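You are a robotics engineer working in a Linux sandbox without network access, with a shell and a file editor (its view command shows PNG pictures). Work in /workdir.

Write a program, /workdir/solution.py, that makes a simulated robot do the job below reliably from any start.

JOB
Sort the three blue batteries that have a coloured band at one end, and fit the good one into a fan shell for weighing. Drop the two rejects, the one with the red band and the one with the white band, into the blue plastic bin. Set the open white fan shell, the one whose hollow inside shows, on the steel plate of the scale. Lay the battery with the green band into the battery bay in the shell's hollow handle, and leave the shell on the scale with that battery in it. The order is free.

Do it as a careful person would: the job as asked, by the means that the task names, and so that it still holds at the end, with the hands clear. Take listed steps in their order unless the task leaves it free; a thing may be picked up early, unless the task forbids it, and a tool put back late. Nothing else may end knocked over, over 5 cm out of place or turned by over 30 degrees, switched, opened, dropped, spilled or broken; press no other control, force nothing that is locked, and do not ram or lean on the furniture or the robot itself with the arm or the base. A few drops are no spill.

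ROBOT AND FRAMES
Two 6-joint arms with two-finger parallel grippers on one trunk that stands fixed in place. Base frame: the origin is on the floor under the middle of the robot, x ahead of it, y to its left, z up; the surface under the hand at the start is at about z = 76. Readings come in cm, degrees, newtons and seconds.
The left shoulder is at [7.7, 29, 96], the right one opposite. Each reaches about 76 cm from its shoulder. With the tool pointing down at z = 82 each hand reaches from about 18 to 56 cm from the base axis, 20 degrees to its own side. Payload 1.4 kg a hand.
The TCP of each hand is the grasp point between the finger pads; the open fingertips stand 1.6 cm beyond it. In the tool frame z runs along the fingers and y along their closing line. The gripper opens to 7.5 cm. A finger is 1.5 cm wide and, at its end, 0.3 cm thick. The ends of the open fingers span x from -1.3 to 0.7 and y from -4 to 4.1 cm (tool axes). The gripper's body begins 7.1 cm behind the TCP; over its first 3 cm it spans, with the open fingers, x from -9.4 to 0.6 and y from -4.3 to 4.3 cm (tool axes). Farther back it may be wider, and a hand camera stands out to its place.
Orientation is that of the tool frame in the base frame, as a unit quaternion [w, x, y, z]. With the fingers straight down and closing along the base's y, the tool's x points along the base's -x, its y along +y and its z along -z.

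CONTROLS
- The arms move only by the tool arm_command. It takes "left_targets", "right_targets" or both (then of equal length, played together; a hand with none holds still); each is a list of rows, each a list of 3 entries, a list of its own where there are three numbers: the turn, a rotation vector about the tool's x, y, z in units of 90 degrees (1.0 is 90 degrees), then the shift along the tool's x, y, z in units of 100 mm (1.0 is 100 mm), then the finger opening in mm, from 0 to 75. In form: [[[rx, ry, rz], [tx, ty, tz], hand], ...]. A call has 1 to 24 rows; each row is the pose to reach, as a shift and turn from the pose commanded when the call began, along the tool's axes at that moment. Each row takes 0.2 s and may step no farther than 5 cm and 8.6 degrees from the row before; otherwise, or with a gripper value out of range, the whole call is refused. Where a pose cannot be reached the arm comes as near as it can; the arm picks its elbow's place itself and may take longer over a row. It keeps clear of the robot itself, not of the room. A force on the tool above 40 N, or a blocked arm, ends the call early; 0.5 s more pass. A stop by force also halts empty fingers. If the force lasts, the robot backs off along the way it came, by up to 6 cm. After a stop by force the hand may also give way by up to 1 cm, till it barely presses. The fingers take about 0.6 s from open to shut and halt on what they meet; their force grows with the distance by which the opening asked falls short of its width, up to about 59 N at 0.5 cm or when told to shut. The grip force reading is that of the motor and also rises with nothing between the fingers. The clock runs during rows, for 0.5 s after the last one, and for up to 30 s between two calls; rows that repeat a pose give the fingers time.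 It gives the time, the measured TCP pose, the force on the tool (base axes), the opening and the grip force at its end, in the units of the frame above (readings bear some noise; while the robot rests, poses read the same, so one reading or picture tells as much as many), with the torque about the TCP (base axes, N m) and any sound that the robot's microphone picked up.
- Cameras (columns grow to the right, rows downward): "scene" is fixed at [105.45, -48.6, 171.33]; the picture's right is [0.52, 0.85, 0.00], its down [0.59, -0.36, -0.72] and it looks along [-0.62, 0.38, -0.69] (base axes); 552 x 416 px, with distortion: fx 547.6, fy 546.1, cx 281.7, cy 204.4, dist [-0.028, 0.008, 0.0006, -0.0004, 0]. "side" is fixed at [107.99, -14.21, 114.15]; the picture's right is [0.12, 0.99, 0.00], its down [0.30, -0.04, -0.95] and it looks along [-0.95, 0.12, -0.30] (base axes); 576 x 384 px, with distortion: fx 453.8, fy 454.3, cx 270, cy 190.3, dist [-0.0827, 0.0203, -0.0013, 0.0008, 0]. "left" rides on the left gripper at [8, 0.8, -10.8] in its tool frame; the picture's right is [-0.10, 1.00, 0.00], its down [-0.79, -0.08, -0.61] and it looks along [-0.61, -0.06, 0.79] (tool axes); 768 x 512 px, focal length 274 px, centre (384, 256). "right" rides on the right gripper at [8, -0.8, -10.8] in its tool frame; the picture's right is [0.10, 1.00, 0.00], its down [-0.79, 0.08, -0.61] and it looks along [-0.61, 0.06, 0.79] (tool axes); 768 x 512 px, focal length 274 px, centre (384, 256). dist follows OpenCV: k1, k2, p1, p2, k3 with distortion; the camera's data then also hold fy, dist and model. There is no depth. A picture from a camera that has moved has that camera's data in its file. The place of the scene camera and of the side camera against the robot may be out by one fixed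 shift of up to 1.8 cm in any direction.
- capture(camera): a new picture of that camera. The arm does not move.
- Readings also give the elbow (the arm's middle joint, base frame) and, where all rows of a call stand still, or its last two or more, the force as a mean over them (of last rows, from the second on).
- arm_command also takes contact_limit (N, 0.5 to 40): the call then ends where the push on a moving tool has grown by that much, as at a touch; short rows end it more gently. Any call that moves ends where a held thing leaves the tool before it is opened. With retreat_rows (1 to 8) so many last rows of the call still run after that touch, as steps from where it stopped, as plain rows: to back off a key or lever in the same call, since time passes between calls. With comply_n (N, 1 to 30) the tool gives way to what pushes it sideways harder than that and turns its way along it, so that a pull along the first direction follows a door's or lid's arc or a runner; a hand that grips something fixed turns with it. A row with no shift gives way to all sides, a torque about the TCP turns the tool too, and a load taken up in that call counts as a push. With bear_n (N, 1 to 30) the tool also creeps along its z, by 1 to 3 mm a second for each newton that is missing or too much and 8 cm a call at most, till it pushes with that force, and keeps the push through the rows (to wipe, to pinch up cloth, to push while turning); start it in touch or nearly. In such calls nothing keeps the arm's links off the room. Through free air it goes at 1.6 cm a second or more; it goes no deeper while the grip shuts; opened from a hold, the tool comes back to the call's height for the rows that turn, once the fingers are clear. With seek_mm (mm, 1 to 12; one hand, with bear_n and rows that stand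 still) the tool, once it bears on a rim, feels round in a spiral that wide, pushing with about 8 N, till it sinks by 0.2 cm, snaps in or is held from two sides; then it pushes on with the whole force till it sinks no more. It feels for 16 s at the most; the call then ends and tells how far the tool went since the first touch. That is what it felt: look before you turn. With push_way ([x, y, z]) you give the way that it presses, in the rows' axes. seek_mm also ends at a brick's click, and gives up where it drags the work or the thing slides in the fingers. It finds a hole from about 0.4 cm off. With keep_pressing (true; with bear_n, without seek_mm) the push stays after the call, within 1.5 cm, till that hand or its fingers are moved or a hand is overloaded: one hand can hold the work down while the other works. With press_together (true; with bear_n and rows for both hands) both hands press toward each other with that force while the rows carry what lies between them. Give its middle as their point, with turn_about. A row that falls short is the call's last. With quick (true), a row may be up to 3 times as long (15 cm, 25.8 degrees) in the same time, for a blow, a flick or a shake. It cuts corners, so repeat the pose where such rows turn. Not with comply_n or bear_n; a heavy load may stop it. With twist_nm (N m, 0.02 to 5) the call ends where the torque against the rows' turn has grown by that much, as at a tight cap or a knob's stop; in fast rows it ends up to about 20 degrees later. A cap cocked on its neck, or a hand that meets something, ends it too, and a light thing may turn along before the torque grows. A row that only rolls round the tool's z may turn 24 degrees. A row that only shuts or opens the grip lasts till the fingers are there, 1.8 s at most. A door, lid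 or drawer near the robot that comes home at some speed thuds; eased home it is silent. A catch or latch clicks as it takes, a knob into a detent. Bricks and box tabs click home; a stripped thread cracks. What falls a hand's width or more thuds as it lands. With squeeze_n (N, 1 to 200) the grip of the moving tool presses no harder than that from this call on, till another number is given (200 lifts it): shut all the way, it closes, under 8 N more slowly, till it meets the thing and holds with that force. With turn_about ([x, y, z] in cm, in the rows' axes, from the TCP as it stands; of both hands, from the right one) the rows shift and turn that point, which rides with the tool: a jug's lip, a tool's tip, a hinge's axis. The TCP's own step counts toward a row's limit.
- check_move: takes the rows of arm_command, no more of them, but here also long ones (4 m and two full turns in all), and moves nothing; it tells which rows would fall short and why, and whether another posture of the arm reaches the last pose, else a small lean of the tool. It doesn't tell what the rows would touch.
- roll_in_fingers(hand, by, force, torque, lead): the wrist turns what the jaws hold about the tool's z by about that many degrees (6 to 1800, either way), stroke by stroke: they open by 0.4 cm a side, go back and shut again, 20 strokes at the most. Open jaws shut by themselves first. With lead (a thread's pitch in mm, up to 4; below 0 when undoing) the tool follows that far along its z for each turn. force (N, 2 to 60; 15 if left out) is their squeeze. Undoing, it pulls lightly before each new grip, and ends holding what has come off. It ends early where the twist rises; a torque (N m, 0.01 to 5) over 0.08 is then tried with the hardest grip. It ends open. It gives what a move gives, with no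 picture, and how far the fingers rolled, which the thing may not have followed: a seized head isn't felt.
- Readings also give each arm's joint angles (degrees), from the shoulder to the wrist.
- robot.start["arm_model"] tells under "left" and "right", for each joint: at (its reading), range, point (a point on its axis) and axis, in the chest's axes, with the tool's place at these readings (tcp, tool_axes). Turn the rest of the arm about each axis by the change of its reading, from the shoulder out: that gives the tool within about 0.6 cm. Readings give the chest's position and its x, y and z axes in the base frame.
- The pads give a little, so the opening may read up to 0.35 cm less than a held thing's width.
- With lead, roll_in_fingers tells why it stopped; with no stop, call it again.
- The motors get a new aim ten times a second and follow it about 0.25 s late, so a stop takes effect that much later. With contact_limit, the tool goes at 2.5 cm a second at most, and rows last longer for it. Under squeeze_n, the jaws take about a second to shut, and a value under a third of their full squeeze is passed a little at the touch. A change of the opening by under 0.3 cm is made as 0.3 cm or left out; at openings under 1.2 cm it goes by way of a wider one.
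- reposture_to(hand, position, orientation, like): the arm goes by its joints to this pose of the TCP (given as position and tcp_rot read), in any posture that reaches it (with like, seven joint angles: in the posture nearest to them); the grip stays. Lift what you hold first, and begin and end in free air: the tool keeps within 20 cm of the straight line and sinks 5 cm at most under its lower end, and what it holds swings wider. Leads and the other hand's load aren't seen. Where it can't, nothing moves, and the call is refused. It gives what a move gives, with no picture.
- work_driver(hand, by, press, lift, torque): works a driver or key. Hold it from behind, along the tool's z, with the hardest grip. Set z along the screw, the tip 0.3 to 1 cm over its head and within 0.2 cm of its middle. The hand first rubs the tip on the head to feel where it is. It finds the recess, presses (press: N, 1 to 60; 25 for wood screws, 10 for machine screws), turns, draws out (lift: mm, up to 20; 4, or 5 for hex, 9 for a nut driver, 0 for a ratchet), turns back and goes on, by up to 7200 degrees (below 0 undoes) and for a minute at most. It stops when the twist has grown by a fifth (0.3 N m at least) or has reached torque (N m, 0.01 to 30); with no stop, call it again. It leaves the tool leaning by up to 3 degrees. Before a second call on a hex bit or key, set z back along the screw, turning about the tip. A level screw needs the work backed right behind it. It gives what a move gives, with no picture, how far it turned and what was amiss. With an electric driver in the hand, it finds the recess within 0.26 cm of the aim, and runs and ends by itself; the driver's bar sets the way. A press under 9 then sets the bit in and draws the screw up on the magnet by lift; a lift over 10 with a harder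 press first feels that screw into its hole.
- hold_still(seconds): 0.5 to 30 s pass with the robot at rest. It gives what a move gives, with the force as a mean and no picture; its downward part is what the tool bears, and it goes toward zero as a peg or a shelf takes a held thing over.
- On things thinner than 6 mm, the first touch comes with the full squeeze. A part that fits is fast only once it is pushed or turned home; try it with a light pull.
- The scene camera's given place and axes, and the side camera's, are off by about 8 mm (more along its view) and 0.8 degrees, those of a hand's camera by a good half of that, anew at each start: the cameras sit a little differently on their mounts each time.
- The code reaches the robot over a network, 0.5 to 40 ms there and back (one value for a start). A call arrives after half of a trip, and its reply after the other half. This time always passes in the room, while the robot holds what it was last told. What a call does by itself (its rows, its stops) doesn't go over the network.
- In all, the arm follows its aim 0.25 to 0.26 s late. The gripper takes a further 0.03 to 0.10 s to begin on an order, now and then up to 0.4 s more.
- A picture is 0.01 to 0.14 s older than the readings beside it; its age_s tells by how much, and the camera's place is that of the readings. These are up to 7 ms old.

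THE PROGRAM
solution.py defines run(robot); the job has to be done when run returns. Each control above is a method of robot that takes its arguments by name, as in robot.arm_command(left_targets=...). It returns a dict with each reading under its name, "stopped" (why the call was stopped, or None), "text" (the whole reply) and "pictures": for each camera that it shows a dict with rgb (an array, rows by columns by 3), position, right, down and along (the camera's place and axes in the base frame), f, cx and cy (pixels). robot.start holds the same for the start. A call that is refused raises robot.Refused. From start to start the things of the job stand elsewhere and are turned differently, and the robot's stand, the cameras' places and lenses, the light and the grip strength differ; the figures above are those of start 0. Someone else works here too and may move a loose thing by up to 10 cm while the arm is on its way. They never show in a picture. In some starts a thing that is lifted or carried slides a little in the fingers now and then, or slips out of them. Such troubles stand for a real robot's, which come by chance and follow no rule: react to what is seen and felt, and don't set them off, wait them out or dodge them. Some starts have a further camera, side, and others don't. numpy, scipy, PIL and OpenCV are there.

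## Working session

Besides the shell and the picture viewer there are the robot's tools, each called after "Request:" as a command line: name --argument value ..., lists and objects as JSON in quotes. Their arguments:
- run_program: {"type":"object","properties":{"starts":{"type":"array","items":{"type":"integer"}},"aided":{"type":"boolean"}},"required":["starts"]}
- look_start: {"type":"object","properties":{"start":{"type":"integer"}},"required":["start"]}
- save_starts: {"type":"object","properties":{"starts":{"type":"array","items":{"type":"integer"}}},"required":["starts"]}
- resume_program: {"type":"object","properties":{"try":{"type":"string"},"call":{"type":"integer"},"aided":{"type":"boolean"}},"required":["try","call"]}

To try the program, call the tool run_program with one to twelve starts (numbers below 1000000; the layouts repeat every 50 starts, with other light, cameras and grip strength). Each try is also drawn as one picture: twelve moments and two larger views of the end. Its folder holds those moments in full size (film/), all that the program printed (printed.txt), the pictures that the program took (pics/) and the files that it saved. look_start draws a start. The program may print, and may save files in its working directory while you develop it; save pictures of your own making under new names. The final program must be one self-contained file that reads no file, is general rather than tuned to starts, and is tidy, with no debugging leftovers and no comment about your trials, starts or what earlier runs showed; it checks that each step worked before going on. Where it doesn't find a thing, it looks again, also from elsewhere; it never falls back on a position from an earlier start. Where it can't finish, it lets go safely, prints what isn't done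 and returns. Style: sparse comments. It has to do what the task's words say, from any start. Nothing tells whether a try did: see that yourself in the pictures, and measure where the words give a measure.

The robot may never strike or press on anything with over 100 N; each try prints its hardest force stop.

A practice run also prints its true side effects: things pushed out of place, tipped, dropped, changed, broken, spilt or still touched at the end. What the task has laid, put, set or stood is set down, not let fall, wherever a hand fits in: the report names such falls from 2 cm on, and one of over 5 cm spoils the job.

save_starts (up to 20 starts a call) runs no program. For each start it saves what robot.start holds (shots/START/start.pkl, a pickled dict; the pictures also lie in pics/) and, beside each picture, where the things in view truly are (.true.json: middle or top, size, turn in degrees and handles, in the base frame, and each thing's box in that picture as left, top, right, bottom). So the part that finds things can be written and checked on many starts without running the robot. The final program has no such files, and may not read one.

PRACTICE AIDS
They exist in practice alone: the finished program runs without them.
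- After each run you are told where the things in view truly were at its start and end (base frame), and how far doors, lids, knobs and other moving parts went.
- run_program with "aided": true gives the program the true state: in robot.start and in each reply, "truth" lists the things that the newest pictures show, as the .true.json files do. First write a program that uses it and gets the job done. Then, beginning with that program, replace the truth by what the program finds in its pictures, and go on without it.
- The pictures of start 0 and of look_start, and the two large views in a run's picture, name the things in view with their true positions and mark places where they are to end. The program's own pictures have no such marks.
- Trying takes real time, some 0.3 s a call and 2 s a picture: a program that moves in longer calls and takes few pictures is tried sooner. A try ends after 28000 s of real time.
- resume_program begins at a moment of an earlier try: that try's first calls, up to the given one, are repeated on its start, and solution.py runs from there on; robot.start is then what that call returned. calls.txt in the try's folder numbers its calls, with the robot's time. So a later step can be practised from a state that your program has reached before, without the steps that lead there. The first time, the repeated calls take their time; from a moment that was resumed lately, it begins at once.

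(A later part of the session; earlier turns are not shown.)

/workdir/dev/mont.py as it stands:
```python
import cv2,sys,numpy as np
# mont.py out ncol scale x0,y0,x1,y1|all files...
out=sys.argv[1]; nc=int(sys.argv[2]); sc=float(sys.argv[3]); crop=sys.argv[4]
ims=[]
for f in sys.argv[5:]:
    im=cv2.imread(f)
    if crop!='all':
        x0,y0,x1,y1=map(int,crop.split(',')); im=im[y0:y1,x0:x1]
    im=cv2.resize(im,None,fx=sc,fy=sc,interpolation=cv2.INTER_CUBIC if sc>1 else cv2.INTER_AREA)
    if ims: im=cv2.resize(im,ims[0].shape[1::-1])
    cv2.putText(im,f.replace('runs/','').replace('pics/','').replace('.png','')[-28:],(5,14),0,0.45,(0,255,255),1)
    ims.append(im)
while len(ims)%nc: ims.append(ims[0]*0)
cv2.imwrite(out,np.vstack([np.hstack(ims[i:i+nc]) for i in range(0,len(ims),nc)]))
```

View /workdir/runs/009_start30/film.png

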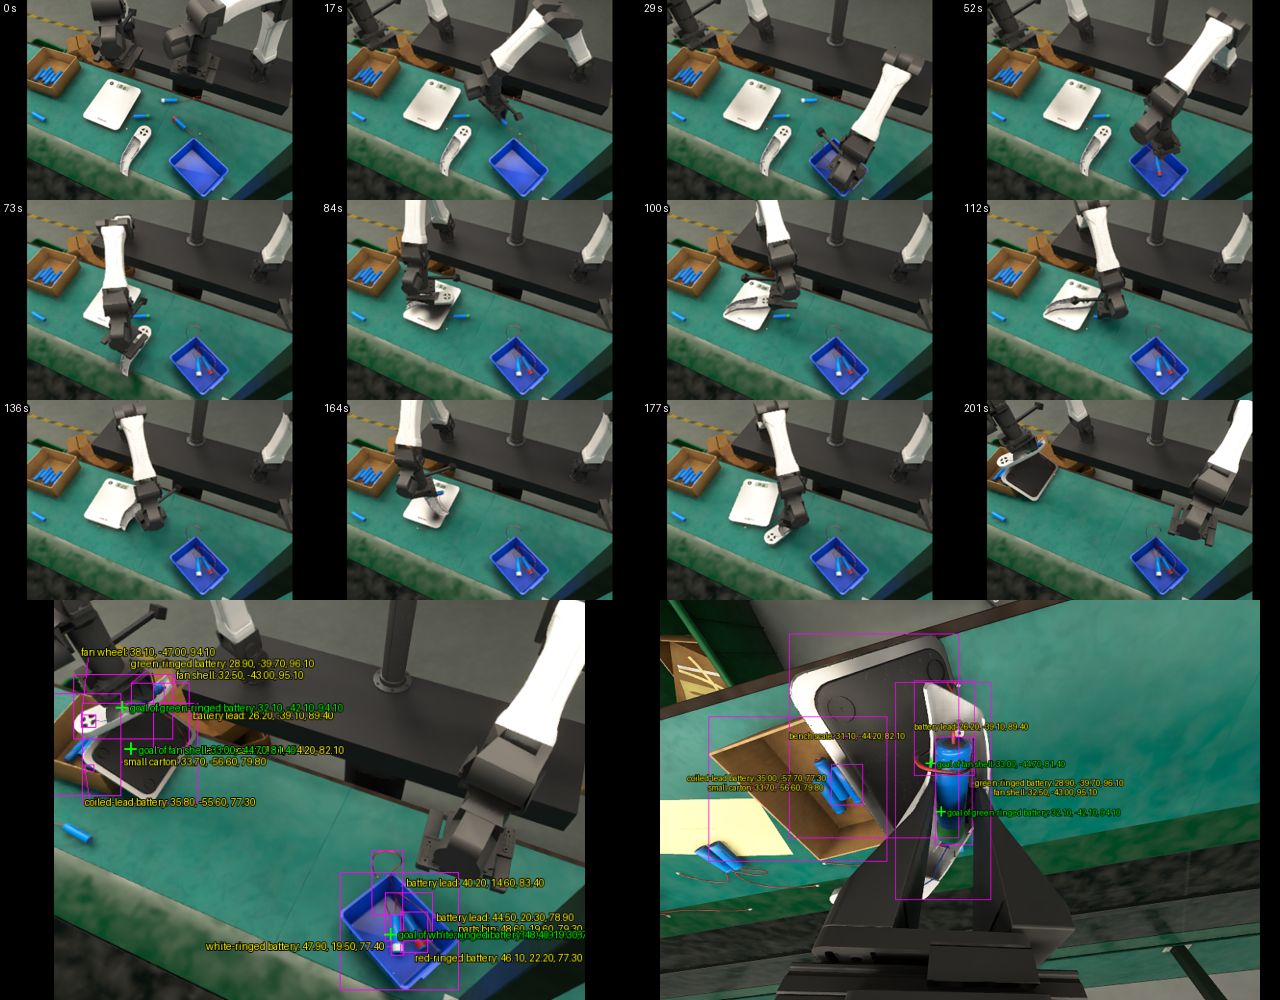

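```bash
cd /workdir; sed -n '/== lay_in/,$p' runs/009_start30/trace.txt | cut -c1-165 | grep -v -E "grip|grasp" | head -32; cat > dev/pic.py <<'EOF'
import pickle,sys,glob
# pic.py run n... -> files of the pictures taken by those calls
log,_=pickle.load(open(f'runs/{sys.argv[1]}/log.pkl','rb')); k={}; F={}
for n,(nm,kw,o) in enumerate(log):
    for c in o['pictures']:
        F[n]=sorted(glob.glob(f'runs/{sys.argv[1]}/pics/*_{c}.png'))[k.get(c,0)]; k[c]=k.get(c,0)+1
print(*[F[min(m for m in F if m>=int(a))] for a in sys.argv[2:]])
EOF
python3 dev/mont.py dev/a.png 3 0.8 120,0,650,420 $(python3 dev/pic.py 009_start30 70 78 84 86 90 93)
```

```text
[68 95s] == lay_in green
[70 102s]  travel right (36.06 -8.95 86.87 y-67.6) lean -0 side 0 off [-0.1, -0.3, 0.2]
[71 102s]   sight green (36.67 -7.36 77.15 y-65.4) sh 1.00 su 0.87 tilt [-0.6, -0.8] tool-in [1.48, -1.43, 9.91] TRUE [36.8, -8.1, 76.9] y-64.0 t0
[72 104s]    move (36.83 -7.78 81.10 y-65.4) err [0.17, 0.48, 0.41] trail [-0.08, -0.13, -0.6] F [3.5, 1.6, 0.7]
[73 104s]   sight green (36.28 -6.72 76.85 y-64.9) sh 1.00 su 0.78 tilt [-4.8, -2.4] tool-in [0.83, 0.41, 4.66] TRUE [36.8, -8.1, 76.9] y-64.0 t0
[75 106s]    move (36.48 -7.15 78.10 y-64.9) err [-0.03, -0.01, -0.14] trail [0.07, -0.14, -0.29] F [-0.6, -1.0, 0.5]
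[76 106s]   sight green (36.52 -7.54 77.20 y-64.5) sh 1.00 su 0.91 tilt [-2.9, -1.4] tool-in [-0.38, 0.1, 0.76] TRUE [36.8, -8.1, 76.9] y-64.0 t0
[78 108s]    move (36.74 -8.00 78.15 y-64.5) err [-0.02, -0.06, -0.18] trail [0.18, -0.63, 0.09] F [3.1, 3.4, -1.1]
[79 108s]   sight green (36.74 -7.73 77.36 y-65.9) sh 1.00 su 0.89 tilt [-3.6, -1.7] tool-in [0.29, -0.15, 0.61] TRUE [36.8, -8.1, 76.9] y-64.0 t0
[81 110s]    move (36.94 -8.19 78.31 y-65.9) err [0.11, -0.17, 0.09] trail [0.2, 0.18, 0.09] F [-1.5, -0.9, 0.2]
[82 110s]   sight green (36.62 -7.52 77.45 y-65.2) sh 1.00 su 0.93 tilt [-3.5, -1.6] tool-in [0.95, 0.04, 0.95] TRUE [36.8, -8.1, 76.9] y-64.0 t0
[85 114s]    move (37.03 -8.32 81.90 y-66.2) err [0.04, 0.03, 0.14] trail [0.2, 0.2, 0.8] F [2.4, 2.1, -4.3]
[86 114s]   hold green [-0.89, -0.08, 0.97] x-axis [1.0, -0.0, -0.0] z [-0.0, 0.0, -1.0] gap 1.75 fit [0.57, 0.92] TRUE [37.0, -8.0, 80.5] y-65.0 t2
[86 114s] == bring shell
[87 116s]  travel right (38.57 -23.96 83.18 y-61.0) lean 0 side 0 off [0.4, 1.3, 0.2]
[88 116s]   hold green [-0.96, -0.1, 1.12] x-axis [1.0, 0.01, 0.03] z [0.03, 0.0, -1.0] gap 1.75 fit [0.59, 0.96] TRUE [38.5, -21.6, 82.2] y-58.0 t7
[88 116s]   sight shell (38.80 -23.33 77.69 y113.9) sh 0.36 su 0.85 tilt [0.5, -0.1] tool-in [0.56, -0.45, 5.73] TRUE [38.7, -23.2, 79.1] y115.0 t0
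[90 118s]    move (38.87 -25.19 81.83 y-65.5) err [0.3, 1.51, 0.18] trail [-1.13, -2.51, -0.65] F [-2.5, 3.3, 5.2]
[91 118s]   hold green [-0.98, -0.09, 1.08] x-axis [1.0, -0.0, 0.06] z [0.06, 0.0, -1.0] gap 1.75 fit [0.59, 0.96] TRUE [38.9, -22.6, 80.9] y-63.0 t8
[91 118s]   sight shell (38.67 -23.65 77.64 y112.8) sh 0.45 su 0.93 tilt [0.4, -0.5] tool-in [-0.22, -0.45, 4.37] TRUE [38.8, -23.5, 79.1] y114.0 t0
[93 120s]    move (38.70 -25.50 80.79 y-67.3) err [0.56, 1.83, 0.95] trail [-1.56, -2.83, -2.15] F [-5.8, 4.6, 16.0]
[94 120s]   hold green [-1.29, -0.07, 1.11] x-axis [1.0, -0.01, 0.04] z [0.04, 0.0, -1.0] gap 1.77 fit [0.59, 0.89] TRUE [38.9, -22.7, 80.8] y-65.0 t11
[94 120s]   sight shell (38.81 -23.64 77.51 y112.5) sh 0.47 su 0.91 tilt [0.5, -0.2] tool-in [-0.2, -0.41, 4.23] TRUE [38.8, -23.5, 79.1] y114.0 t0
[95 122s] SETBACK in move : the right arm fell short
[95 122s] == recover
[96 123s] == put_aside
[98 130s] SETBACK in travel : the right arm fell short
[98 130s] == recover
[99 132s] == put_aside
[100 133s]  travel right (34.97 0.70 81.06 y149.3) lean -2 side -0 off [0.1, -1.4, -2.2]
[103 136s]    move (34.97 0.70 79.06 y149.3) err [-0.04, -0.28, -0.24] trail [0.02, 1.28, 2.24] F [4.5, -0.7, -0.3]
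[105 138s]    borne [-0.05, -0.28, 0.72] trail [0.03, 1.28, 1.48]
```

View /workdir/dev/a.png

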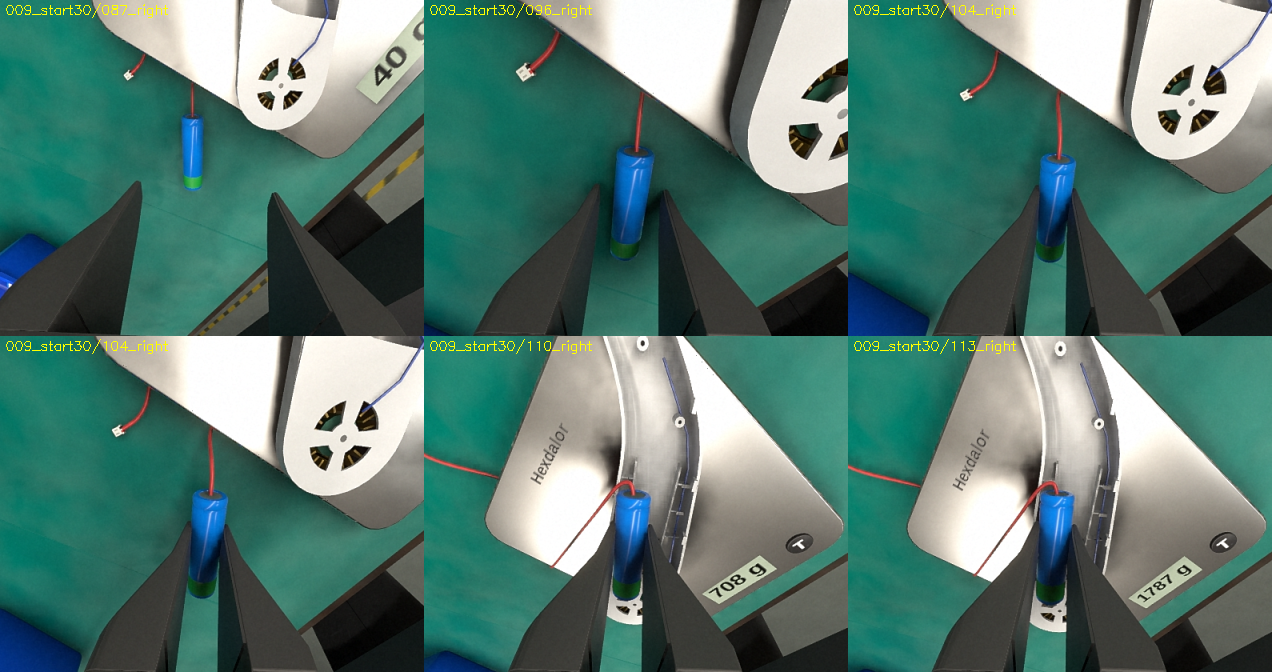

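```bash
cd /workdir; wc -l dev/*.py; cat dev/build.sh; ls runs | tail -30
```

```text
    51 dev/ba.py
    92 dev/base.py
    24 dev/bintune.py
     7 dev/calls.py
    32 dev/camerr.py
    27 dev/col.py
    20 dev/data.py
     6 dev/ed.py
    41 dev/evalsee.py
    17 dev/fing.py
    26 dev/fing2.py
    64 dev/fing3.py
    14 dev/mont.py
    20 dev/ov.py
   462 dev/p1_see.py
   178 dev/p2_arm.py
   514 dev/p3_job.py
     7 dev/pic.py
    16 dev/plan0.py
     9 dev/post.py
    19 dev/probe.py
    37 dev/rim.py
    11 dev/sheet.py
    12 dev/sum.py
    14 dev/summ.py
    27 dev/t_find.py
     8 dev/t_leads.py
    15 dev/t_shell.py
    12 dev/tilts.py
    76 dev/trace.py
    17 dev/wrist.py
    10 dev/zoom.py
  1885 total
#!/bin/bash
# build.sh [dev [extra.py]]: concatenates the parts; "dev" appends the tracer (and an experiment)
cd /workdir
{ cat dev/p1_see.py; grep -v BUILD-SKIP dev/p2_arm.py; grep -v BUILD-SKIP dev/p3_job.py; [ "$1" = dev ] && cat dev/trace.py; [ -n "$2" ] && cat $2; } > solution.py
python3 -c "import ast;ast.parse(open('/workdir/solution.py').read())" && wc -l solution.py
003_start0
004_start27
005_start27
006_start27
007_start27
008_start0
008_start12
008_start17
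008_start21
008_start35
008_start6
008_start8
008_start9
009_start0
009_start1
009_start19
009_start2
009_start29
009_start3
009_start30
009_start39
```

```bash
cd /workdir; cat dev/p2_arm.py
```

```text
from p1_see import *  # BUILD-SKIP


# Arm: where its first axis meets the shoulder's height, its links, and the wrist's centre in the tool frame.
SHOULDER = {"left": (6.0, 30.0, 96.0), "right": (6.0, -30.0, 96.0)}
SHOULDER_OFFSET, UPPER_ARM, FOREARM, WRIST_LINK, ELBOW_OFFSET = 2.0, 26.4, 25.23, 7.4, 13.77
WRIST = np.array([-4.33, 0.0, -16.66])
DOWN = np.diag([-1.0, 1.0, -1.0])
WIDE = 7.5


class Setback(Exception):
    """A step did not go as planned."""


def postures(hand, tools):
    """Bearing, reach and height of the wrist from the shoulder, then its pitch, sway and roll."""
    x, y, z = (tools[:, :3, :3] @ WRIST + tools[:, :3, 3] - SHOULDER[hand]).T
    bearing = np.degrees(np.arctan2(y, x))
    wrist = Rotation.from_euler("z", -bearing[:, None], degrees=True) * Rotation.from_matrix(tools[:, :3, :3] @ DOWN)
    return np.column_stack([bearing, np.hypot(x, y), z, wrist.as_euler("YXZ", degrees=True)])


def tool_in(hand, posture):
    heading = turn(z=posture[0])
    axes = heading @ Rotation.from_euler("YXZ", posture[3:], degrees=True).as_matrix() @ DOWN
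    return pose(SHOULDER[hand] + heading @ (posture[1], 0, posture[2]) - axes @ WRIST, axes)


def reserve(hand, tools):
    """About how many degrees each tool pose keeps from the arm's limits."""
    _, reach, height, pitch, sway, roll = postures(hand, tools).T
    out = reach - SHOULDER_OFFSET + WRIST_LINK * np.sin(np.radians(pitch))
    up = height + WRIST_LINK * np.cos(np.radians(pitch))
    span = np.hypot(out, up)
    bend = np.arccos(np.clip((span ** 2 - UPPER_ARM ** 2 - FOREARM ** 2) / (2 * UPPER_ARM * FOREARM), -1, 1))
    lift = np.degrees(np.arctan2(out, up) - np.arctan2(FOREARM * np.sin(bend), UPPER_ARM + FOREARM * np.cos(bend)))
    flex = 180 + pitch - lift - np.degrees(bend) - ELBOW_OFFSET
    return np.min([5 * (UPPER_ARM + FOREARM - span), 118 - abs(roll), 88 - abs(flex), 88 - abs(sway),
                   160 - np.degrees(bend), lift + 88], axis=0)


def within_reach(hand, tool):
    """The tool pose, leaned outward or rolled back as little as it takes for the arm to reach it."""
    if reserve(hand, tool[None])[0] > 1:
        return tool
    heading = turn(z=postures(hand, tool[None])[0, 0])
    changes = sorted(product(range(20), range(-9, 10, 3)), key=lambda change: change[0] + abs(change[1]))
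    options = np.array([pose(tool[:3, 3], heading @ turn(y=-lean) @ heading.T @ tool[:3, :3] @ turn(z=roll))
                        for lean, roll in changes])
    reachable = reserve(hand, options) > 1
    if not reachable.any():
        raise Setback(f"the {hand} arm cannot reach that pose")
    return options[reachable.argmax()]


def block(xs, ys, zs, spacing):
    """Points that fill a box."""
    spans = [np.linspace(low, high, int((high - low) / spacing) + 2) for low, high in (xs, ys, zs)]
    return np.array(list(product(*spans)))


BODIES = {"battery": block((-HALF_LENGTH, HALF_LENGTH), (-RADIUS, RADIUS), (-RADIUS, RADIUS), 1.9),
          "shell": block((-9.75, 9.75), (-3.3, 3.3), (0, 2.6), 2.7)}


def kind_of(name):
    return "battery" if name in COLOURS else name


def fingertips(gap):
    return np.vstack([on_finger(block((-0.45, 0.6), (0, 0.25), (FINGERTIP, FINGERTIP), 2), gap, side) for side in (-1, 1)])


def hand_points(gap):
    """Points over the fingers, the gripper's body, the camera and the wrist, in the tool frame."""
    sections = [block((np.interp(z, (-7.1, 1.6), (-8.4, -0.45)), 0.6), (0, np.interp(z, FINGER[:5, 2], FINGER[:5, 1])), (z, z), 1.5)
                for z in np.linspace(FINGERTIP, -6, 7)]
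    finger = np.unique(np.vstack(sections), axis=0)
    return np.vstack([on_finger(finger, gap, -1), on_finger(finger, gap, 1),
                      block((-9.4, 0.6), (-6.5, 6.5), (-10.1, -7.1), 3.1),
                      block((5.8, 10.2), (-2.8, 2.8), (-13, -8.6), 3),
                      block((-8, -0.7), (-3.6, 3.6), (-21, -13), 4.1)])


def wrist_motors(hand, tools):
    """Points over the motors that share the wrist's bearing and pitch, but not its sway and roll."""
    motors = np.vstack([block((4, 10.3), (-3, 3), (-3, 5), 3.2), block((-4, 4), (-4, 4), (4, 11), 8)])
    axes = Rotation.from_euler("ZY", postures(hand, tools)[:, [0, 3]], degrees=True).as_matrix()
    return motors @ axes.transpose(0, 2, 1) + carried(tools, WRIST[None])


def route(hand, start, end):
    """Poses from start to end as the joints would swing them, but at an evenly changing height."""
    a, b = postures(hand, np.array([start, end]))
    sweep = np.hypot(np.radians(b[0] - a[0]) * max(a[1], b[1]), np.linalg.norm(b[1:3] - a[1:3]))
    count = int(max(sweep / 3, (np.linalg.norm(b[3:] - a[3:]) + abs(b[0] - a[0]) / 2) / 7)) + 1
    poses = [tool_in(hand, posture) for posture in np.linspace(a, b, count + 1)]
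    for frame, height in zip(poses, np.linspace(start[2, 3], end[2, 3], count + 1)):
        frame[2, 3] = height
    return poses[1:]


class Arm:
    """One arm with its camera, and what it holds."""

    def __init__(self, robot, hand):
        self.robot, self.hand = robot, hand
        self.read(robot.start)
        self.command, self.opening = self.tool, WIDE
        self.camera_shifts, self.tilt = [], np.zeros(2)
        self.load = self.hold = None

    def read(self, reply):
        w, x, y, z = reply[self.hand + "_tcp_rot"]
        self.tool = pose(reply[self.hand + "_position"], Rotation.from_quat([x, y, z, w]).as_matrix())
        self.gap = reply[self.hand + "_finger_gap"]

    def look(self, picture=None):
        view = View(picture or self.robot.capture(camera=self.hand)["pictures"][self.hand], self.tool, self.gap)
        shift = camera_shift(view) if self.gap > WIDE - 0.3 else None
        if shift is not None:
            self.camera_shifts.append(shift)
        view.mount(np.median(self.camera_shifts or [np.zeros(3)], axis=0))
        return view

    def cloud(self, tools, gap=WIDE):
        """Points over the wrist, the hand and its load at each of these tool poses."""
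        points = np.vstack([hand_points(self.gap), apply(self.hold, BODIES[kind_of(self.load)])]) if self.load else hand_points(gap)
        return np.concatenate([carried(tools, points), wrist_motors(self.hand, tools)], axis=1)

    def follow(self, poses, stride=4.5, **options):
        poses, path = [within_reach(self.hand, frame) for frame in poses], []
        for a, b in zip([self.command] + poses, poses):
            shift, rotation = b[:3, 3] - a[:3, 3], turn_between(a, b)
            count = int(max(np.linalg.norm(shift) / stride, np.linalg.norm(rotation) / 8.4)) + 1
            path += [pose(a[:3, 3] + k * shift, a[:3, :3] @ turn(*k * rotation)) for k in np.arange(1, count + 1) / count]
        path.append(path[-1])
        for first in range(0, len(path), 24):
            part = path[first:first + 24]
            rows = [[list(turn_between(self.command, frame) / 90), list(apply(inverse(self.command), frame[:3, 3]) / 10),
                     10.0 * self.opening] for frame in part]
            reply = self.robot.arm_command(**{self.hand + "_targets": rows}, **options)
            self.read(reply)
            self.command = part[-1]
            if reply["stopped"]:
                self.command = self.tool
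                raise Setback(f"the {self.hand} arm stopped: {reply['stopped']}")
            if "out of reach" in reply["text"] and self.miss(self.command) > 1:
                self.command = self.tool
        if self.miss(path[-1]) > 4:
            self.command = self.tool
            raise Setback(f"the {self.hand} arm fell short")

    def miss(self, target):
        return np.linalg.norm(target[:3, 3] - self.tool[:3, 3])

    def move(self, target, tries=1, tolerance=0.12):
        """Bring the readings to the target in a straight line, allowing for how far the arm trails its command."""
        for _ in range(tries):
            trail = self.command[:3, 3] - self.tool[:3, 3]
            axes = target[:3, :3] @ self.tool[:3, :3].T @ self.command[:3, :3]
            self.follow([pose(target[:3, 3] + np.clip(trail, (-1, -1, -1.2), (1, 1, 2)), axes)], stride=2)
            if self.miss(target) < tolerance:
                return

    def grip(self, opening, **options):
        self.opening = opening
        self.follow([self.command] * 2, **options)

    def lower_until_borne(self, target):
        """Come down to about the target's height, and no farther than the tool sinks freely."""
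        self.move(raised(target, 1.0), tries=3, tolerance=0.2)
        held_up = 0.0
        while held_up < 0.35 and self.tool[2, 3] > target[2, 3] - 1.0:
            before = self.tool[2, 3]
            self.follow([raised(self.command, -0.4)])
            held_up = max(held_up + 0.4 - (before - self.tool[2, 3]), 0) - 0.1 * (self.tool[2, 3] > target[2, 3] + 0.7)
```

```bash
cd /workdir; sed -n 1,420p dev/p3_job.py
```

```text
from p2_arm import *  # BUILD-SKIP


HOVER = 9.0
SHELF = (pose((3, 0, 89)), np.array([13.0, 40.0, 3.0]))
SEAT = flat(*BAY, 180)

# Half sizes about each thing's origin; the shell, the scale and the bin have theirs on the underside.
EXTENTS = {"battery": (HALF_LENGTH, RADIUS, RADIUS), "shell": (9.75, 3.3, 2.6), "scale": (11.0, 8.5, 1.8),
           "bin": (8.0, 6.2, 6.6), "post": (2.5, 2.5, 100.0)}

# For each kind: the fingers' opening before the grasp, the squeeze, and the range of gaps of a sound hold.
GRIPS = {"battery": (3.5, 25, (1.45, 2.05)), "shell": (WIDE, 15, (4.0, 6.0))}

LABELS = {"shell": "fan shell", **{colour: f"{colour}-banded battery" for colour in COLOURS}}
REJECTS = ("red", "white")
STEPS = {"red": "in the bin", "white": "in the bin", "shell": "on the scale", "green": "in the battery bay"}


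class OutOfReach(Setback):
    """No arm can both take a thing and put it where it belongs."""


def label(name):
    return LABELS.get(name, name)


def box_distance(points, frame, half):
    excess = np.abs(apply(inverse(frame), points))[..., :len(half)] - half
    return np.linalg.norm(np.maximum(excess, 0), axis=-1) + np.minimum(excess.max(axis=-1), 0)


def grasps(name, leads):
    """Tool poses in the thing's frame: for taking it, and once it has settled between the pads; and their costs."""
    if name == "shell":
        spots, depth = [((1.0, 0.55, 1.3), 0), ((3.5, 0.55, 1.3), 0.7), ((-2.0, 0.62, 1.3), 1.5)], 0.8
    else:
        offsets, depth = ((-0.5, 0.0, 0.5, 1.2, 2.0), 0.65) if name == "green" else ((-2.0, -1.2, 0.0, 0.5, 1.2, 2.0), 0.7)
        spots = [((x, 0, 0), (x - 0.4) ** 2 / 2 + 6 * np.exp(-(np.subtract(leads, x) / 1.5) ** 2).max(initial=0))
                 for x in offsets]
    tips = fingertips(GRIPS[kind_of(name)][0])
    floor = 0.3 if name == "shell" else 0.1 - RADIUS
    takes, holds, costs = [], [], []
    for (spot, cost), flip, lean, side in product(spots, (0, 180), range(-20, 31, 5), range(-24, 25, 3)):
        upright = turn(z=flip) @ turn(y=-lean) @ DOWN
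        hold = backed(pose(spot, upright), (-(tips @ upright.T)[:, 2].min() - depth) / -upright[2, 2])
        take = pose(spot) @ pose(axes=turn(x=side)) @ pose(-np.array(spot)) @ hold
        shortfall = max(floor - apply(take, tips)[:, 2].min(), 0)
        takes.append(backed(take, shortfall / -take[2, 2]))
        holds.append(hold)
        costs.append(cost + (lean / 18) ** 2 + (side / 10) ** 2 + (shortfall / (0.8 if name == "shell" else 0.15)) ** 2)
    return np.array(takes), np.array(holds), np.array(costs)


def strain(arm, tools):
    """The cost of working at these tool poses and hovering behind them, as far as the joints go."""
    least = np.minimum(reserve(arm.hand, tools), reserve(arm.hand, backed(tools, HOVER)))
    return np.where(least > 1, 6 * np.exp(-np.maximum(least, 0) / 5), np.inf)


def tilted(tools):
    return (np.degrees(np.arccos(np.clip(-tools[:, 2, 2], -1, 1))) / 25) ** 2


class Job:
    def __init__(self, robot):
        self.robot = robot
        self.arms = [Arm(robot, "left"), Arm(robot, "right")]
        self.things = {}
        self.done = set()
        self.postponed = {}
        self.begun, self.failed = [], []

    # Finding things

    def over(self, name, frame, margin=0.0):
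        return name in self.things and box_distance(frame[:3, 3], self.things[name], EXTENTS[name][:2]) < margin

    def guesses(self, view, name):
        if name == "scale":
            return find_box(view, "grey", SCALE_SIZE, SCALE_SIZE[2], np.arange(-40, 41, 5))
        if name == "bin":
            return [guess @ flat(0, 0, 0, yaw) for guess in find_box(view, "bin", BIN_SIZE, 4, np.arange(0, 180, 10))
                    for yaw in (0, 45, 90, 135)]
        at = lambda z: find_shell(view, z) if name == "shell" else view.batteries(z, name)
        found = [guess for guess in at(TABLE) if not self.over("scale", guess, -1.5) and not self.over("bin", guess)]
        found += [guess for guess in at(TABLE + SCALE_SIZE[2]) if self.over("scale", guess, 1.5)]
        # Lying in the white shell, any battery may seem to have a white band.
        return [guess for guess in found if not (name == "white" and "shell" in self.done and self.over("shell", guess, 4))]

    def fit(self, view, name, guesses, tilt=(0, 0), shown=0.5, support=0.58):
        """The best sighting of a thing near any of these poses, or None."""
        kind = kind_of(name)
        sightings = [Sighting(view, kind, guess, tilt) for guess in guesses]
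        sightings = [s for s in sightings if s.shown >= shown and s.support >= support
                     and (kind != "battery" or shows_band(view, s.as_seen, name))]
        return max(sightings, key=lambda s: s.support * s.shown ** 0.3, default=None)

    def find(self, view, name, **limits):
        return self.fit(view, name, self.guesses(view, name), **limits)

    def survey(self, views, names):
        """Note where most of the views agree that these things are; returns the names that none shows."""
        missing = []
        for name in names:
            seen = [s for s in (self.find(view, name, shown=0.6) for view in views) if s]
            groups = [[b for b in seen if apart(a.pose, b.pose) < 6] for a in seen]
            if not groups:
                missing.append(name)
                continue
            group = max(groups, key=lambda group: sum(s.support for s in group))
            best = max(group, key=lambda s: s.support * s.shown)
            x, y = np.mean([s.pose[:2, 3] for s in group], axis=0)
            self.things[name] = flat(x, y, best.pose[2, 3], yaw_of(best.pose))
        return missing

    def fixed_views(self, pictures=None):
        cameras = [name for name in ("scene", "side") if name in self.robot.start["pictures"]]
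        return [View((pictures or self.robot.capture(camera=name)["pictures"])[name]) for name in cameras]

    def overview(self):
        for arm in self.arms:
            self.park(arm)
        return self.fixed_views() + [arm.look() for arm in self.arms]

    def search(self, *names):
        """Look for those things that aren't known: with the arms out of the way, then from several places."""
        missing = [name for name in names if name not in self.things]
        missing = missing and self.survey(self.overview(), missing)
        for arm, (x, y, yaw) in product(self.arms, [(36, 24, 0), (42, 6, -40), (30, 6, -10), (28, 16, -110)]):
            if missing:
                side = 1 if arm.hand == "left" else -1
                self.make_way(arm)
                self.travel(arm, pose((x, side * y, TABLE + 18), turn(z=side * yaw) @ DOWN), WIDE)
                view = arm.look()
                missing = self.survey([view], missing)
                self.done.update(name for name in missing if self.binned(view, name))
                missing = [name for name in missing if name not in self.done]
        if missing:
            raise Setback("could not find the " + " or the ".join(map(label, missing)))

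    def sight(self, arm, name, view=None, **limits):
        """Fit a thing where it was last seen or else anywhere in the hand camera's picture."""
        view = view or arm.look()
        seen = self.fit(view, name, [self.things[name]], arm.tilt, **limits)
        if not seen or seen.support < 0.75:
            others = self.fit(view, name, [self.things[name]], **limits), self.find(view, name, **limits)
            seen = max(filter(None, (seen, *others)), key=lambda s: s.support, default=None)
        if not seen:
            del self.things[name]
            raise Setback(f"the {label(name)} is not where it was")
        self.things[name], arm.tilt = seen.pose, seen.tilt
        return seen

    def note_neighbours(self, view, name):
        for other in list(self.things):
            if other not in (name, "post", *self.done) and apart(self.things[other], view.tool) < 25:
                seen = self.find(view, other, shown=0.65, support=0.7)
                if seen and apart(seen.pose, view.tool) < 22:
                    self.things[other] = seen.pose

    def binned(self, view, name):
        """Whether the picture shows this reject in the bin; if so its place is noted."""
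        found = find_batteries(view, TABLE + 0.6, in_bin=True).get(name) if name in REJECTS else None
        if found is None or not self.over("bin", found):
            return False
        self.things[name] = found
        return True

    def on_plate(self, shell):
        return apart(self.things["scale"] @ pose((PAN_MIDDLE, 0, 0)), shell) < 3.5

    # Keeping clear

    def clearance(self, cloud, ignore=()):
        """How far each set of points keeps from everything known."""
        least = 3 * box_distance(cloud, *SHELF)
        for name, frame in self.things.items():
            if name in ignore:
                continue
            half = np.array(EXTENTS[kind_of(name)])
            if name == "bin":
                wall = np.abs(box_distance(cloud, frame, half[:2] - 0.5))
                distance = np.hypot(wall, np.maximum(cloud[..., 2] - TABLE - half[2], 0)) - 0.8
            else:
                distance = box_distance(cloud, frame, half)
            # The post is known only roughly, so it counts from farther away.
            least = np.minimum(least, (distance - 1) / 3 if name == "post" else distance)
        return least.min(axis=1)

    def crowding(self, arm, tools, ignore, gap=WIDE):
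        least = np.minimum(*(self.clearance(arm.cloud(backed(tools, back), gap), ignore) for back in (0, 5)))
        return 8 * np.exp(-least / 0.6)

    def likeness_to_failures(self, arm, tools):
        return sum(2 * np.exp(-np.linalg.norm(tools - tool, axis=(1, 2)) / 2) for hand, tool in self.failed if hand == arm.hand)

    def travel(self, arm, target, opening=None):
        """Swing to the target, as low and as directly as the things on the way allow."""
        room = lambda tools: self.clearance(arm.cloud(tools), (arm.load,))
        ends = np.array([arm.command, target])
        room_at_ends, best = room(ends), None
        for inward, height in product((0, 6, -5, 12), (0, 5, 7, 9.5, 12, 16, 22)):
            stops = [tool_in(arm.hand, posture + (0, -inward, max(TABLE + height - end[2, 3], 0), 0, 0, 0))
                     for end, posture in zip(ends, postures(arm.hand, ends))]
            stops = [arm.command, *stops, target]
            path = np.array([frame for a, b in zip(stops, stops[1:]) for frame in route(arm.hand, a, b)])
            from_ends = np.linalg.norm(path[:, None, :2, 3] - ends[:, :2, 3], axis=2)
            needed = np.minimum((room_at_ends - 0.2 + 0.15 * from_ends).min(axis=1), 1.2)
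            merit = min((room(path) - needed).min(), 0) + min(reserve(arm.hand, path).min() + 1, 0) / 3
            if best is None or merit > best[0] + 0.1:
                best = merit, path
            if merit >= 0:
                break
        if np.linalg.norm(turn_between(arm.command, target)) > 40:
            arm.tilt = np.zeros(2)
        arm.opening = opening or arm.opening
        arm.follow(list(best[1]))

    def park(self, arm):
        side = 1 if arm.hand == "left" else -1
        rest = pose((29, 40 * side, TABLE + 24), turn(z=20 * side) @ DOWN)
        if arm.miss(rest) > 4:
            self.travel(arm, rest)

    def make_way(self, arm):
        self.park(self.arms[1 - self.arms.index(arm)])

    # Picking and placing

    def choose_grasp(self, name, goals, leads):
        """The cost, the arm, the grasp and the hold with which a thing is best taken for one of the goals."""
        takes, holds, base = grasps(name, leads)
        tools = self.things[name] @ takes
        ignore = (name, *(below for below in ("scale", "shell") if self.over(below, self.things[name])))
        unique, index = np.unique(holds.round(4), axis=0, return_inverse=True)
        ends = (goals[None] @ unique[:, None]).reshape(-1, 4, 4)
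        options = []
        for arm in self.arms:
            placing = (strain(arm, ends) + tilted(ends)).reshape(len(unique), -1).min(axis=1)[index.ravel()]
            costs = base + strain(arm, tools) + placing + self.likeness_to_failures(arm, tools)
            costs -= 1.5 * (np.linalg.norm(tools[:, :3, :3] - arm.tool[:3, :3], axis=(1, 2)) < 0.6) * (apart(tools[0], arm.tool) < 8)
            near = np.argsort(costs)[:400]
            costs = costs[near] + self.crowding(arm, tools[near], ignore, GRIPS[kind_of(name)][0])
            best = near[costs.argmin()]
            options.append((costs.min(), arm, takes[best], holds[best]))
        return min(options, key=lambda option: option[0])

    def choose_goal(self, arm, goals, ignore=()):
        """The best goal for the load; earlier ones are preferred."""
        tools = goals @ inverse(arm.hold)
        costs = strain(arm, tools) + tilted(tools) + np.arange(len(goals)) / len(goals) + self.likeness_to_failures(arm, tools)
        near = np.argsort(costs)[:400]
        costs = costs[near] + self.crowding(arm, tools[near], (arm.load, *ignore))
        if not costs.min() < 40:
            raise Setback(f"the {label(arm.load)} cannot be put there with this grip")
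        return goals[near[costs.argmin()]]

    def waits(self, name):
        """Whether a battery was put off and no other has been taken away since."""
        return self.postponed.get(name) == self.done - {"shell"}

    def hover(self, name, goals):
        """Bring the better arm over a thing; returns it with the sighting, the grasp and the hold."""
        arm, seen, leads = None, None, []
        for _ in range(5):
            cost, best, take, hold = self.choose_grasp(name, goals, leads)
            if not cost < 40:
                raise OutOfReach(f"the {label(name)} is out of reach")
            above = backed(self.things[name] @ take, HOVER)
            if best is arm and apart(above, arm.tool) < 4 and np.linalg.norm(turn_between(above, arm.tool)) < 25:
                return arm, seen, take, hold
            arm = best
            self.make_way(arm)
            self.travel(arm, above, WIDE)
            view = arm.look()
            seen = self.sight(arm, name, view)
            self.note_neighbours(view, name)
            leads = leads_across(view, seen.as_seen) if name in COLOURS else []
            if len(leads) and not self.waits(name):
                self.postponed[name] = self.done - {"shell"}
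                raise Setback(f"a lead lies across the {label(name)}")
        raise Setback(f"no steady approach to the {label(name)}")

    def pick(self, name, goals):
        """Take a thing, looking again at each stage of the way down; returns the arm that holds it."""
        arm, seen, take, hold = self.hover(name, goals)
        self.begun = [(arm.hand, seen.pose @ take)]
        arm.opening, squeeze, _ = GRIPS[kind_of(name)]
        for distance in (3.0, 0.3, 0, 0):
            before = seen.pose
            arm.move(backed(seen.tool_for(seen.pose @ take), distance), tries=1 if distance > 1 else 2)
            seen = self.sight(arm, name, shown=0.4, support=0.5)
            if apart(before, seen.pose) > 2 or abs(wrap(yaw_of(before) - yaw_of(seen.pose))) > 15:
                raise Setback(f"the {label(name)} has moved")
            error = apply(inverse(seen.pose @ take), arm.tool[:3, 3])
            if (np.abs(error) < (0.5, 0.3, 0.15 if name == "green" else 0.25)).all():
                break
        if np.linalg.norm(error) > 0.9:
            raise Setback(f"the fingers did not get round the {label(name)}")
        arm.grip(0, squeeze_n=squeeze)
        self.check_gap(arm, name)
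        arm.load, arm.hold = name, inverse(hold @ pose(error * (1, 0, 1)))
        arm.move(raised(arm.tool, 3.5), tries=2, tolerance=0.5)
        self.check_hold(arm, arm.look())
        self.begun = []
        return arm

    def check_gap(self, arm, name):
        low, high = GRIPS[kind_of(name)][2]
        if not low < arm.gap < high:
            raise Setback(f"the {label(name)} is not properly between the fingers")

    def check_hold(self, arm, view, measure=True):
        """Measure how the load sits in the fingers, and blank it out of the view."""
        self.check_gap(arm, arm.load)
        kind = kind_of(arm.load)
        held = view.tool @ arm.hold
        if measure:
            spread = (0.8, 0.15, 0.4, 0.01, 6, 2) if kind == "battery" else (0.8, 0.3, 0.5, 6, 6, 5)
            frame, shown, support = fit_free(view, kind, [held], spread)
            if support < 0.7:
                slides = [held @ pose((x, 0, z), turn(y=pitch))
                          for x, z, pitch in product((-1.2, 0, 1.2), (-0.4, 0.2), (-12, 0, 12))]
                frame, shown, support = fit_free(view, kind, [frame] + slides, spread)
            if support < 0.45 or shown < 0.25:
                raise Setback(f"the {label(arm.load)} does not show in the fingers")
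            held, arm.hold = frame, inverse(view.tool) @ frame
        view.hide_body(apply(held, BODIES[kind]))

    def let_go(self, arm, opening, lift=HOVER):
        laid = arm.tool @ arm.hold
        self.things[arm.load] = flat(*laid[:3, 3], yaw_of(laid))
        arm.load = None
        arm.grip(opening)
        arm.move(backed(arm.tool, lift))
        arm.grip(WIDE)

    def bring(self, arm, place, goals, height):
        """Carry the load to this height over one of the goals, given in the frame of a place, and sight that place."""
        for _ in range(3):
            before = self.things[place]
            goal = inverse(before) @ self.choose_goal(arm, before @ goals, () if place == "bin" else ("scale", place))
            self.begun = [(arm.hand, before @ goal @ inverse(arm.hold))]
            self.travel(arm, raised(before @ goal, height) @ inverse(arm.hold))
            view = arm.look()
            self.check_hold(arm, view, measure=place != "bin")
            try:
                seen = self.sight(arm, place, view, shown=0.3, support=0.5)
            except Setback:
                if self.survey(self.fixed_views(), [place]):
                    raise
                continue
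            swung = abs(wrap(yaw_of(before) - yaw_of(seen.pose)))
            if place == "bin" and swung > 90:
                swung, goal = 180 - swung, flat(0, 0, 0, 180) @ goal
            if apart(before, seen.pose) < 4 and swung < 25:
                return seen, goal
        raise Setback(f"could not get over the {label(place)}")

    def free_spots(self, name):
        z = TABLE if name == "shell" else TABLE + RADIUS
        spots = np.array([flat(x, y, z, yaw) for x, y, yaw in product(range(30, 46, 3), range(-12, 13, 3), range(0, 360, 30))])
        room = self.clearance(carried(spots, BODIES[kind_of(name)]), (name,))
        order = np.argsort(np.abs(spots[:, 1, 3]) / 10 + np.abs(spots[:, 0, 3] - 36) / 10 - np.minimum(room, 4))
        return spots[order[:200]]

    def put_aside(self, arm):
        """Set the load down on a free part of the table that both arms reach."""
        target = self.choose_goal(arm, self.free_spots(arm.load)) @ inverse(arm.hold)
        self.travel(arm, raised(target, 3))
        arm.lower_until_borne(target)
        self.let_go(arm, GRIPS[kind_of(arm.load)][0])

    def fetch(self, name, place, goals):
        """Take a thing so that it can go to one of the goals, handing it across the table if need be."""
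        try:
            return self.pick(name, self.things[place] @ goals)
        except OutOfReach:
            self.put_aside(self.pick(name, self.free_spots(name)))
            return self.pick(name, self.things[place] @ goals)

    def recover(self):
        """Empty the hands and lift them clear."""
        reply = self.robot.hold_still(seconds=1)
        for arm in self.arms:
            arm.read(reply)
            if arm.load and arm.gap < 0.8:
                del self.things[arm.load]
                arm.load = None
            if arm.load:
                self.put_aside(arm)
            if arm.opening < arm.gap + 0.5 < WIDE:
                arm.grip(min(arm.gap + 1, WIDE))
            if arm.tool[2, 3] < TABLE + HOVER:
                arm.move(backed(arm.tool, TABLE + HOVER + 2 - arm.tool[2, 3]))
            if arm.opening < WIDE:
                arm.grip(WIDE)

    # The steps

    def discard(self, colour):
        self.search("bin", colour)
        if colour in self.done:
            return
        turns = np.array([pose((0, 0, 2.2 + abs(pitch) / 20), turn(z=yaw) @ turn(y=pitch) @ turn(x=roll))
                          for pitch, roll, yaw in product((0, -20, 20), (0, -22, 22), range(0, 360, 15))])
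        goals = np.array([pose((x, y, 0)) @ frame for frame in turns for x, y in ((0, 0), (0, 2), (0, -2), (3, 0), (-3, 0))])
        arm = self.fetch(colour, "bin", turns)
        seen, goal = self.bring(arm, "bin", goals, 8.5)
        target = flat(*seen.pose[:2, 3], TABLE, yaw_of(seen.pose)) @ goal @ inverse(arm.hold)
        arm.move(raised(target, 7.5))
        arm.move(target, tries=2, tolerance=0.6)
        self.let_go(arm, 3.2, 12)
        del self.things[colour]
        if not self.binned(arm.look(), colour) and not self.survey(self.overview(), [colour]):
            raise Setback(f"the {label(colour)} did not stay in the bin")

    def weigh(self, shell):
        self.search("scale", shell)
```

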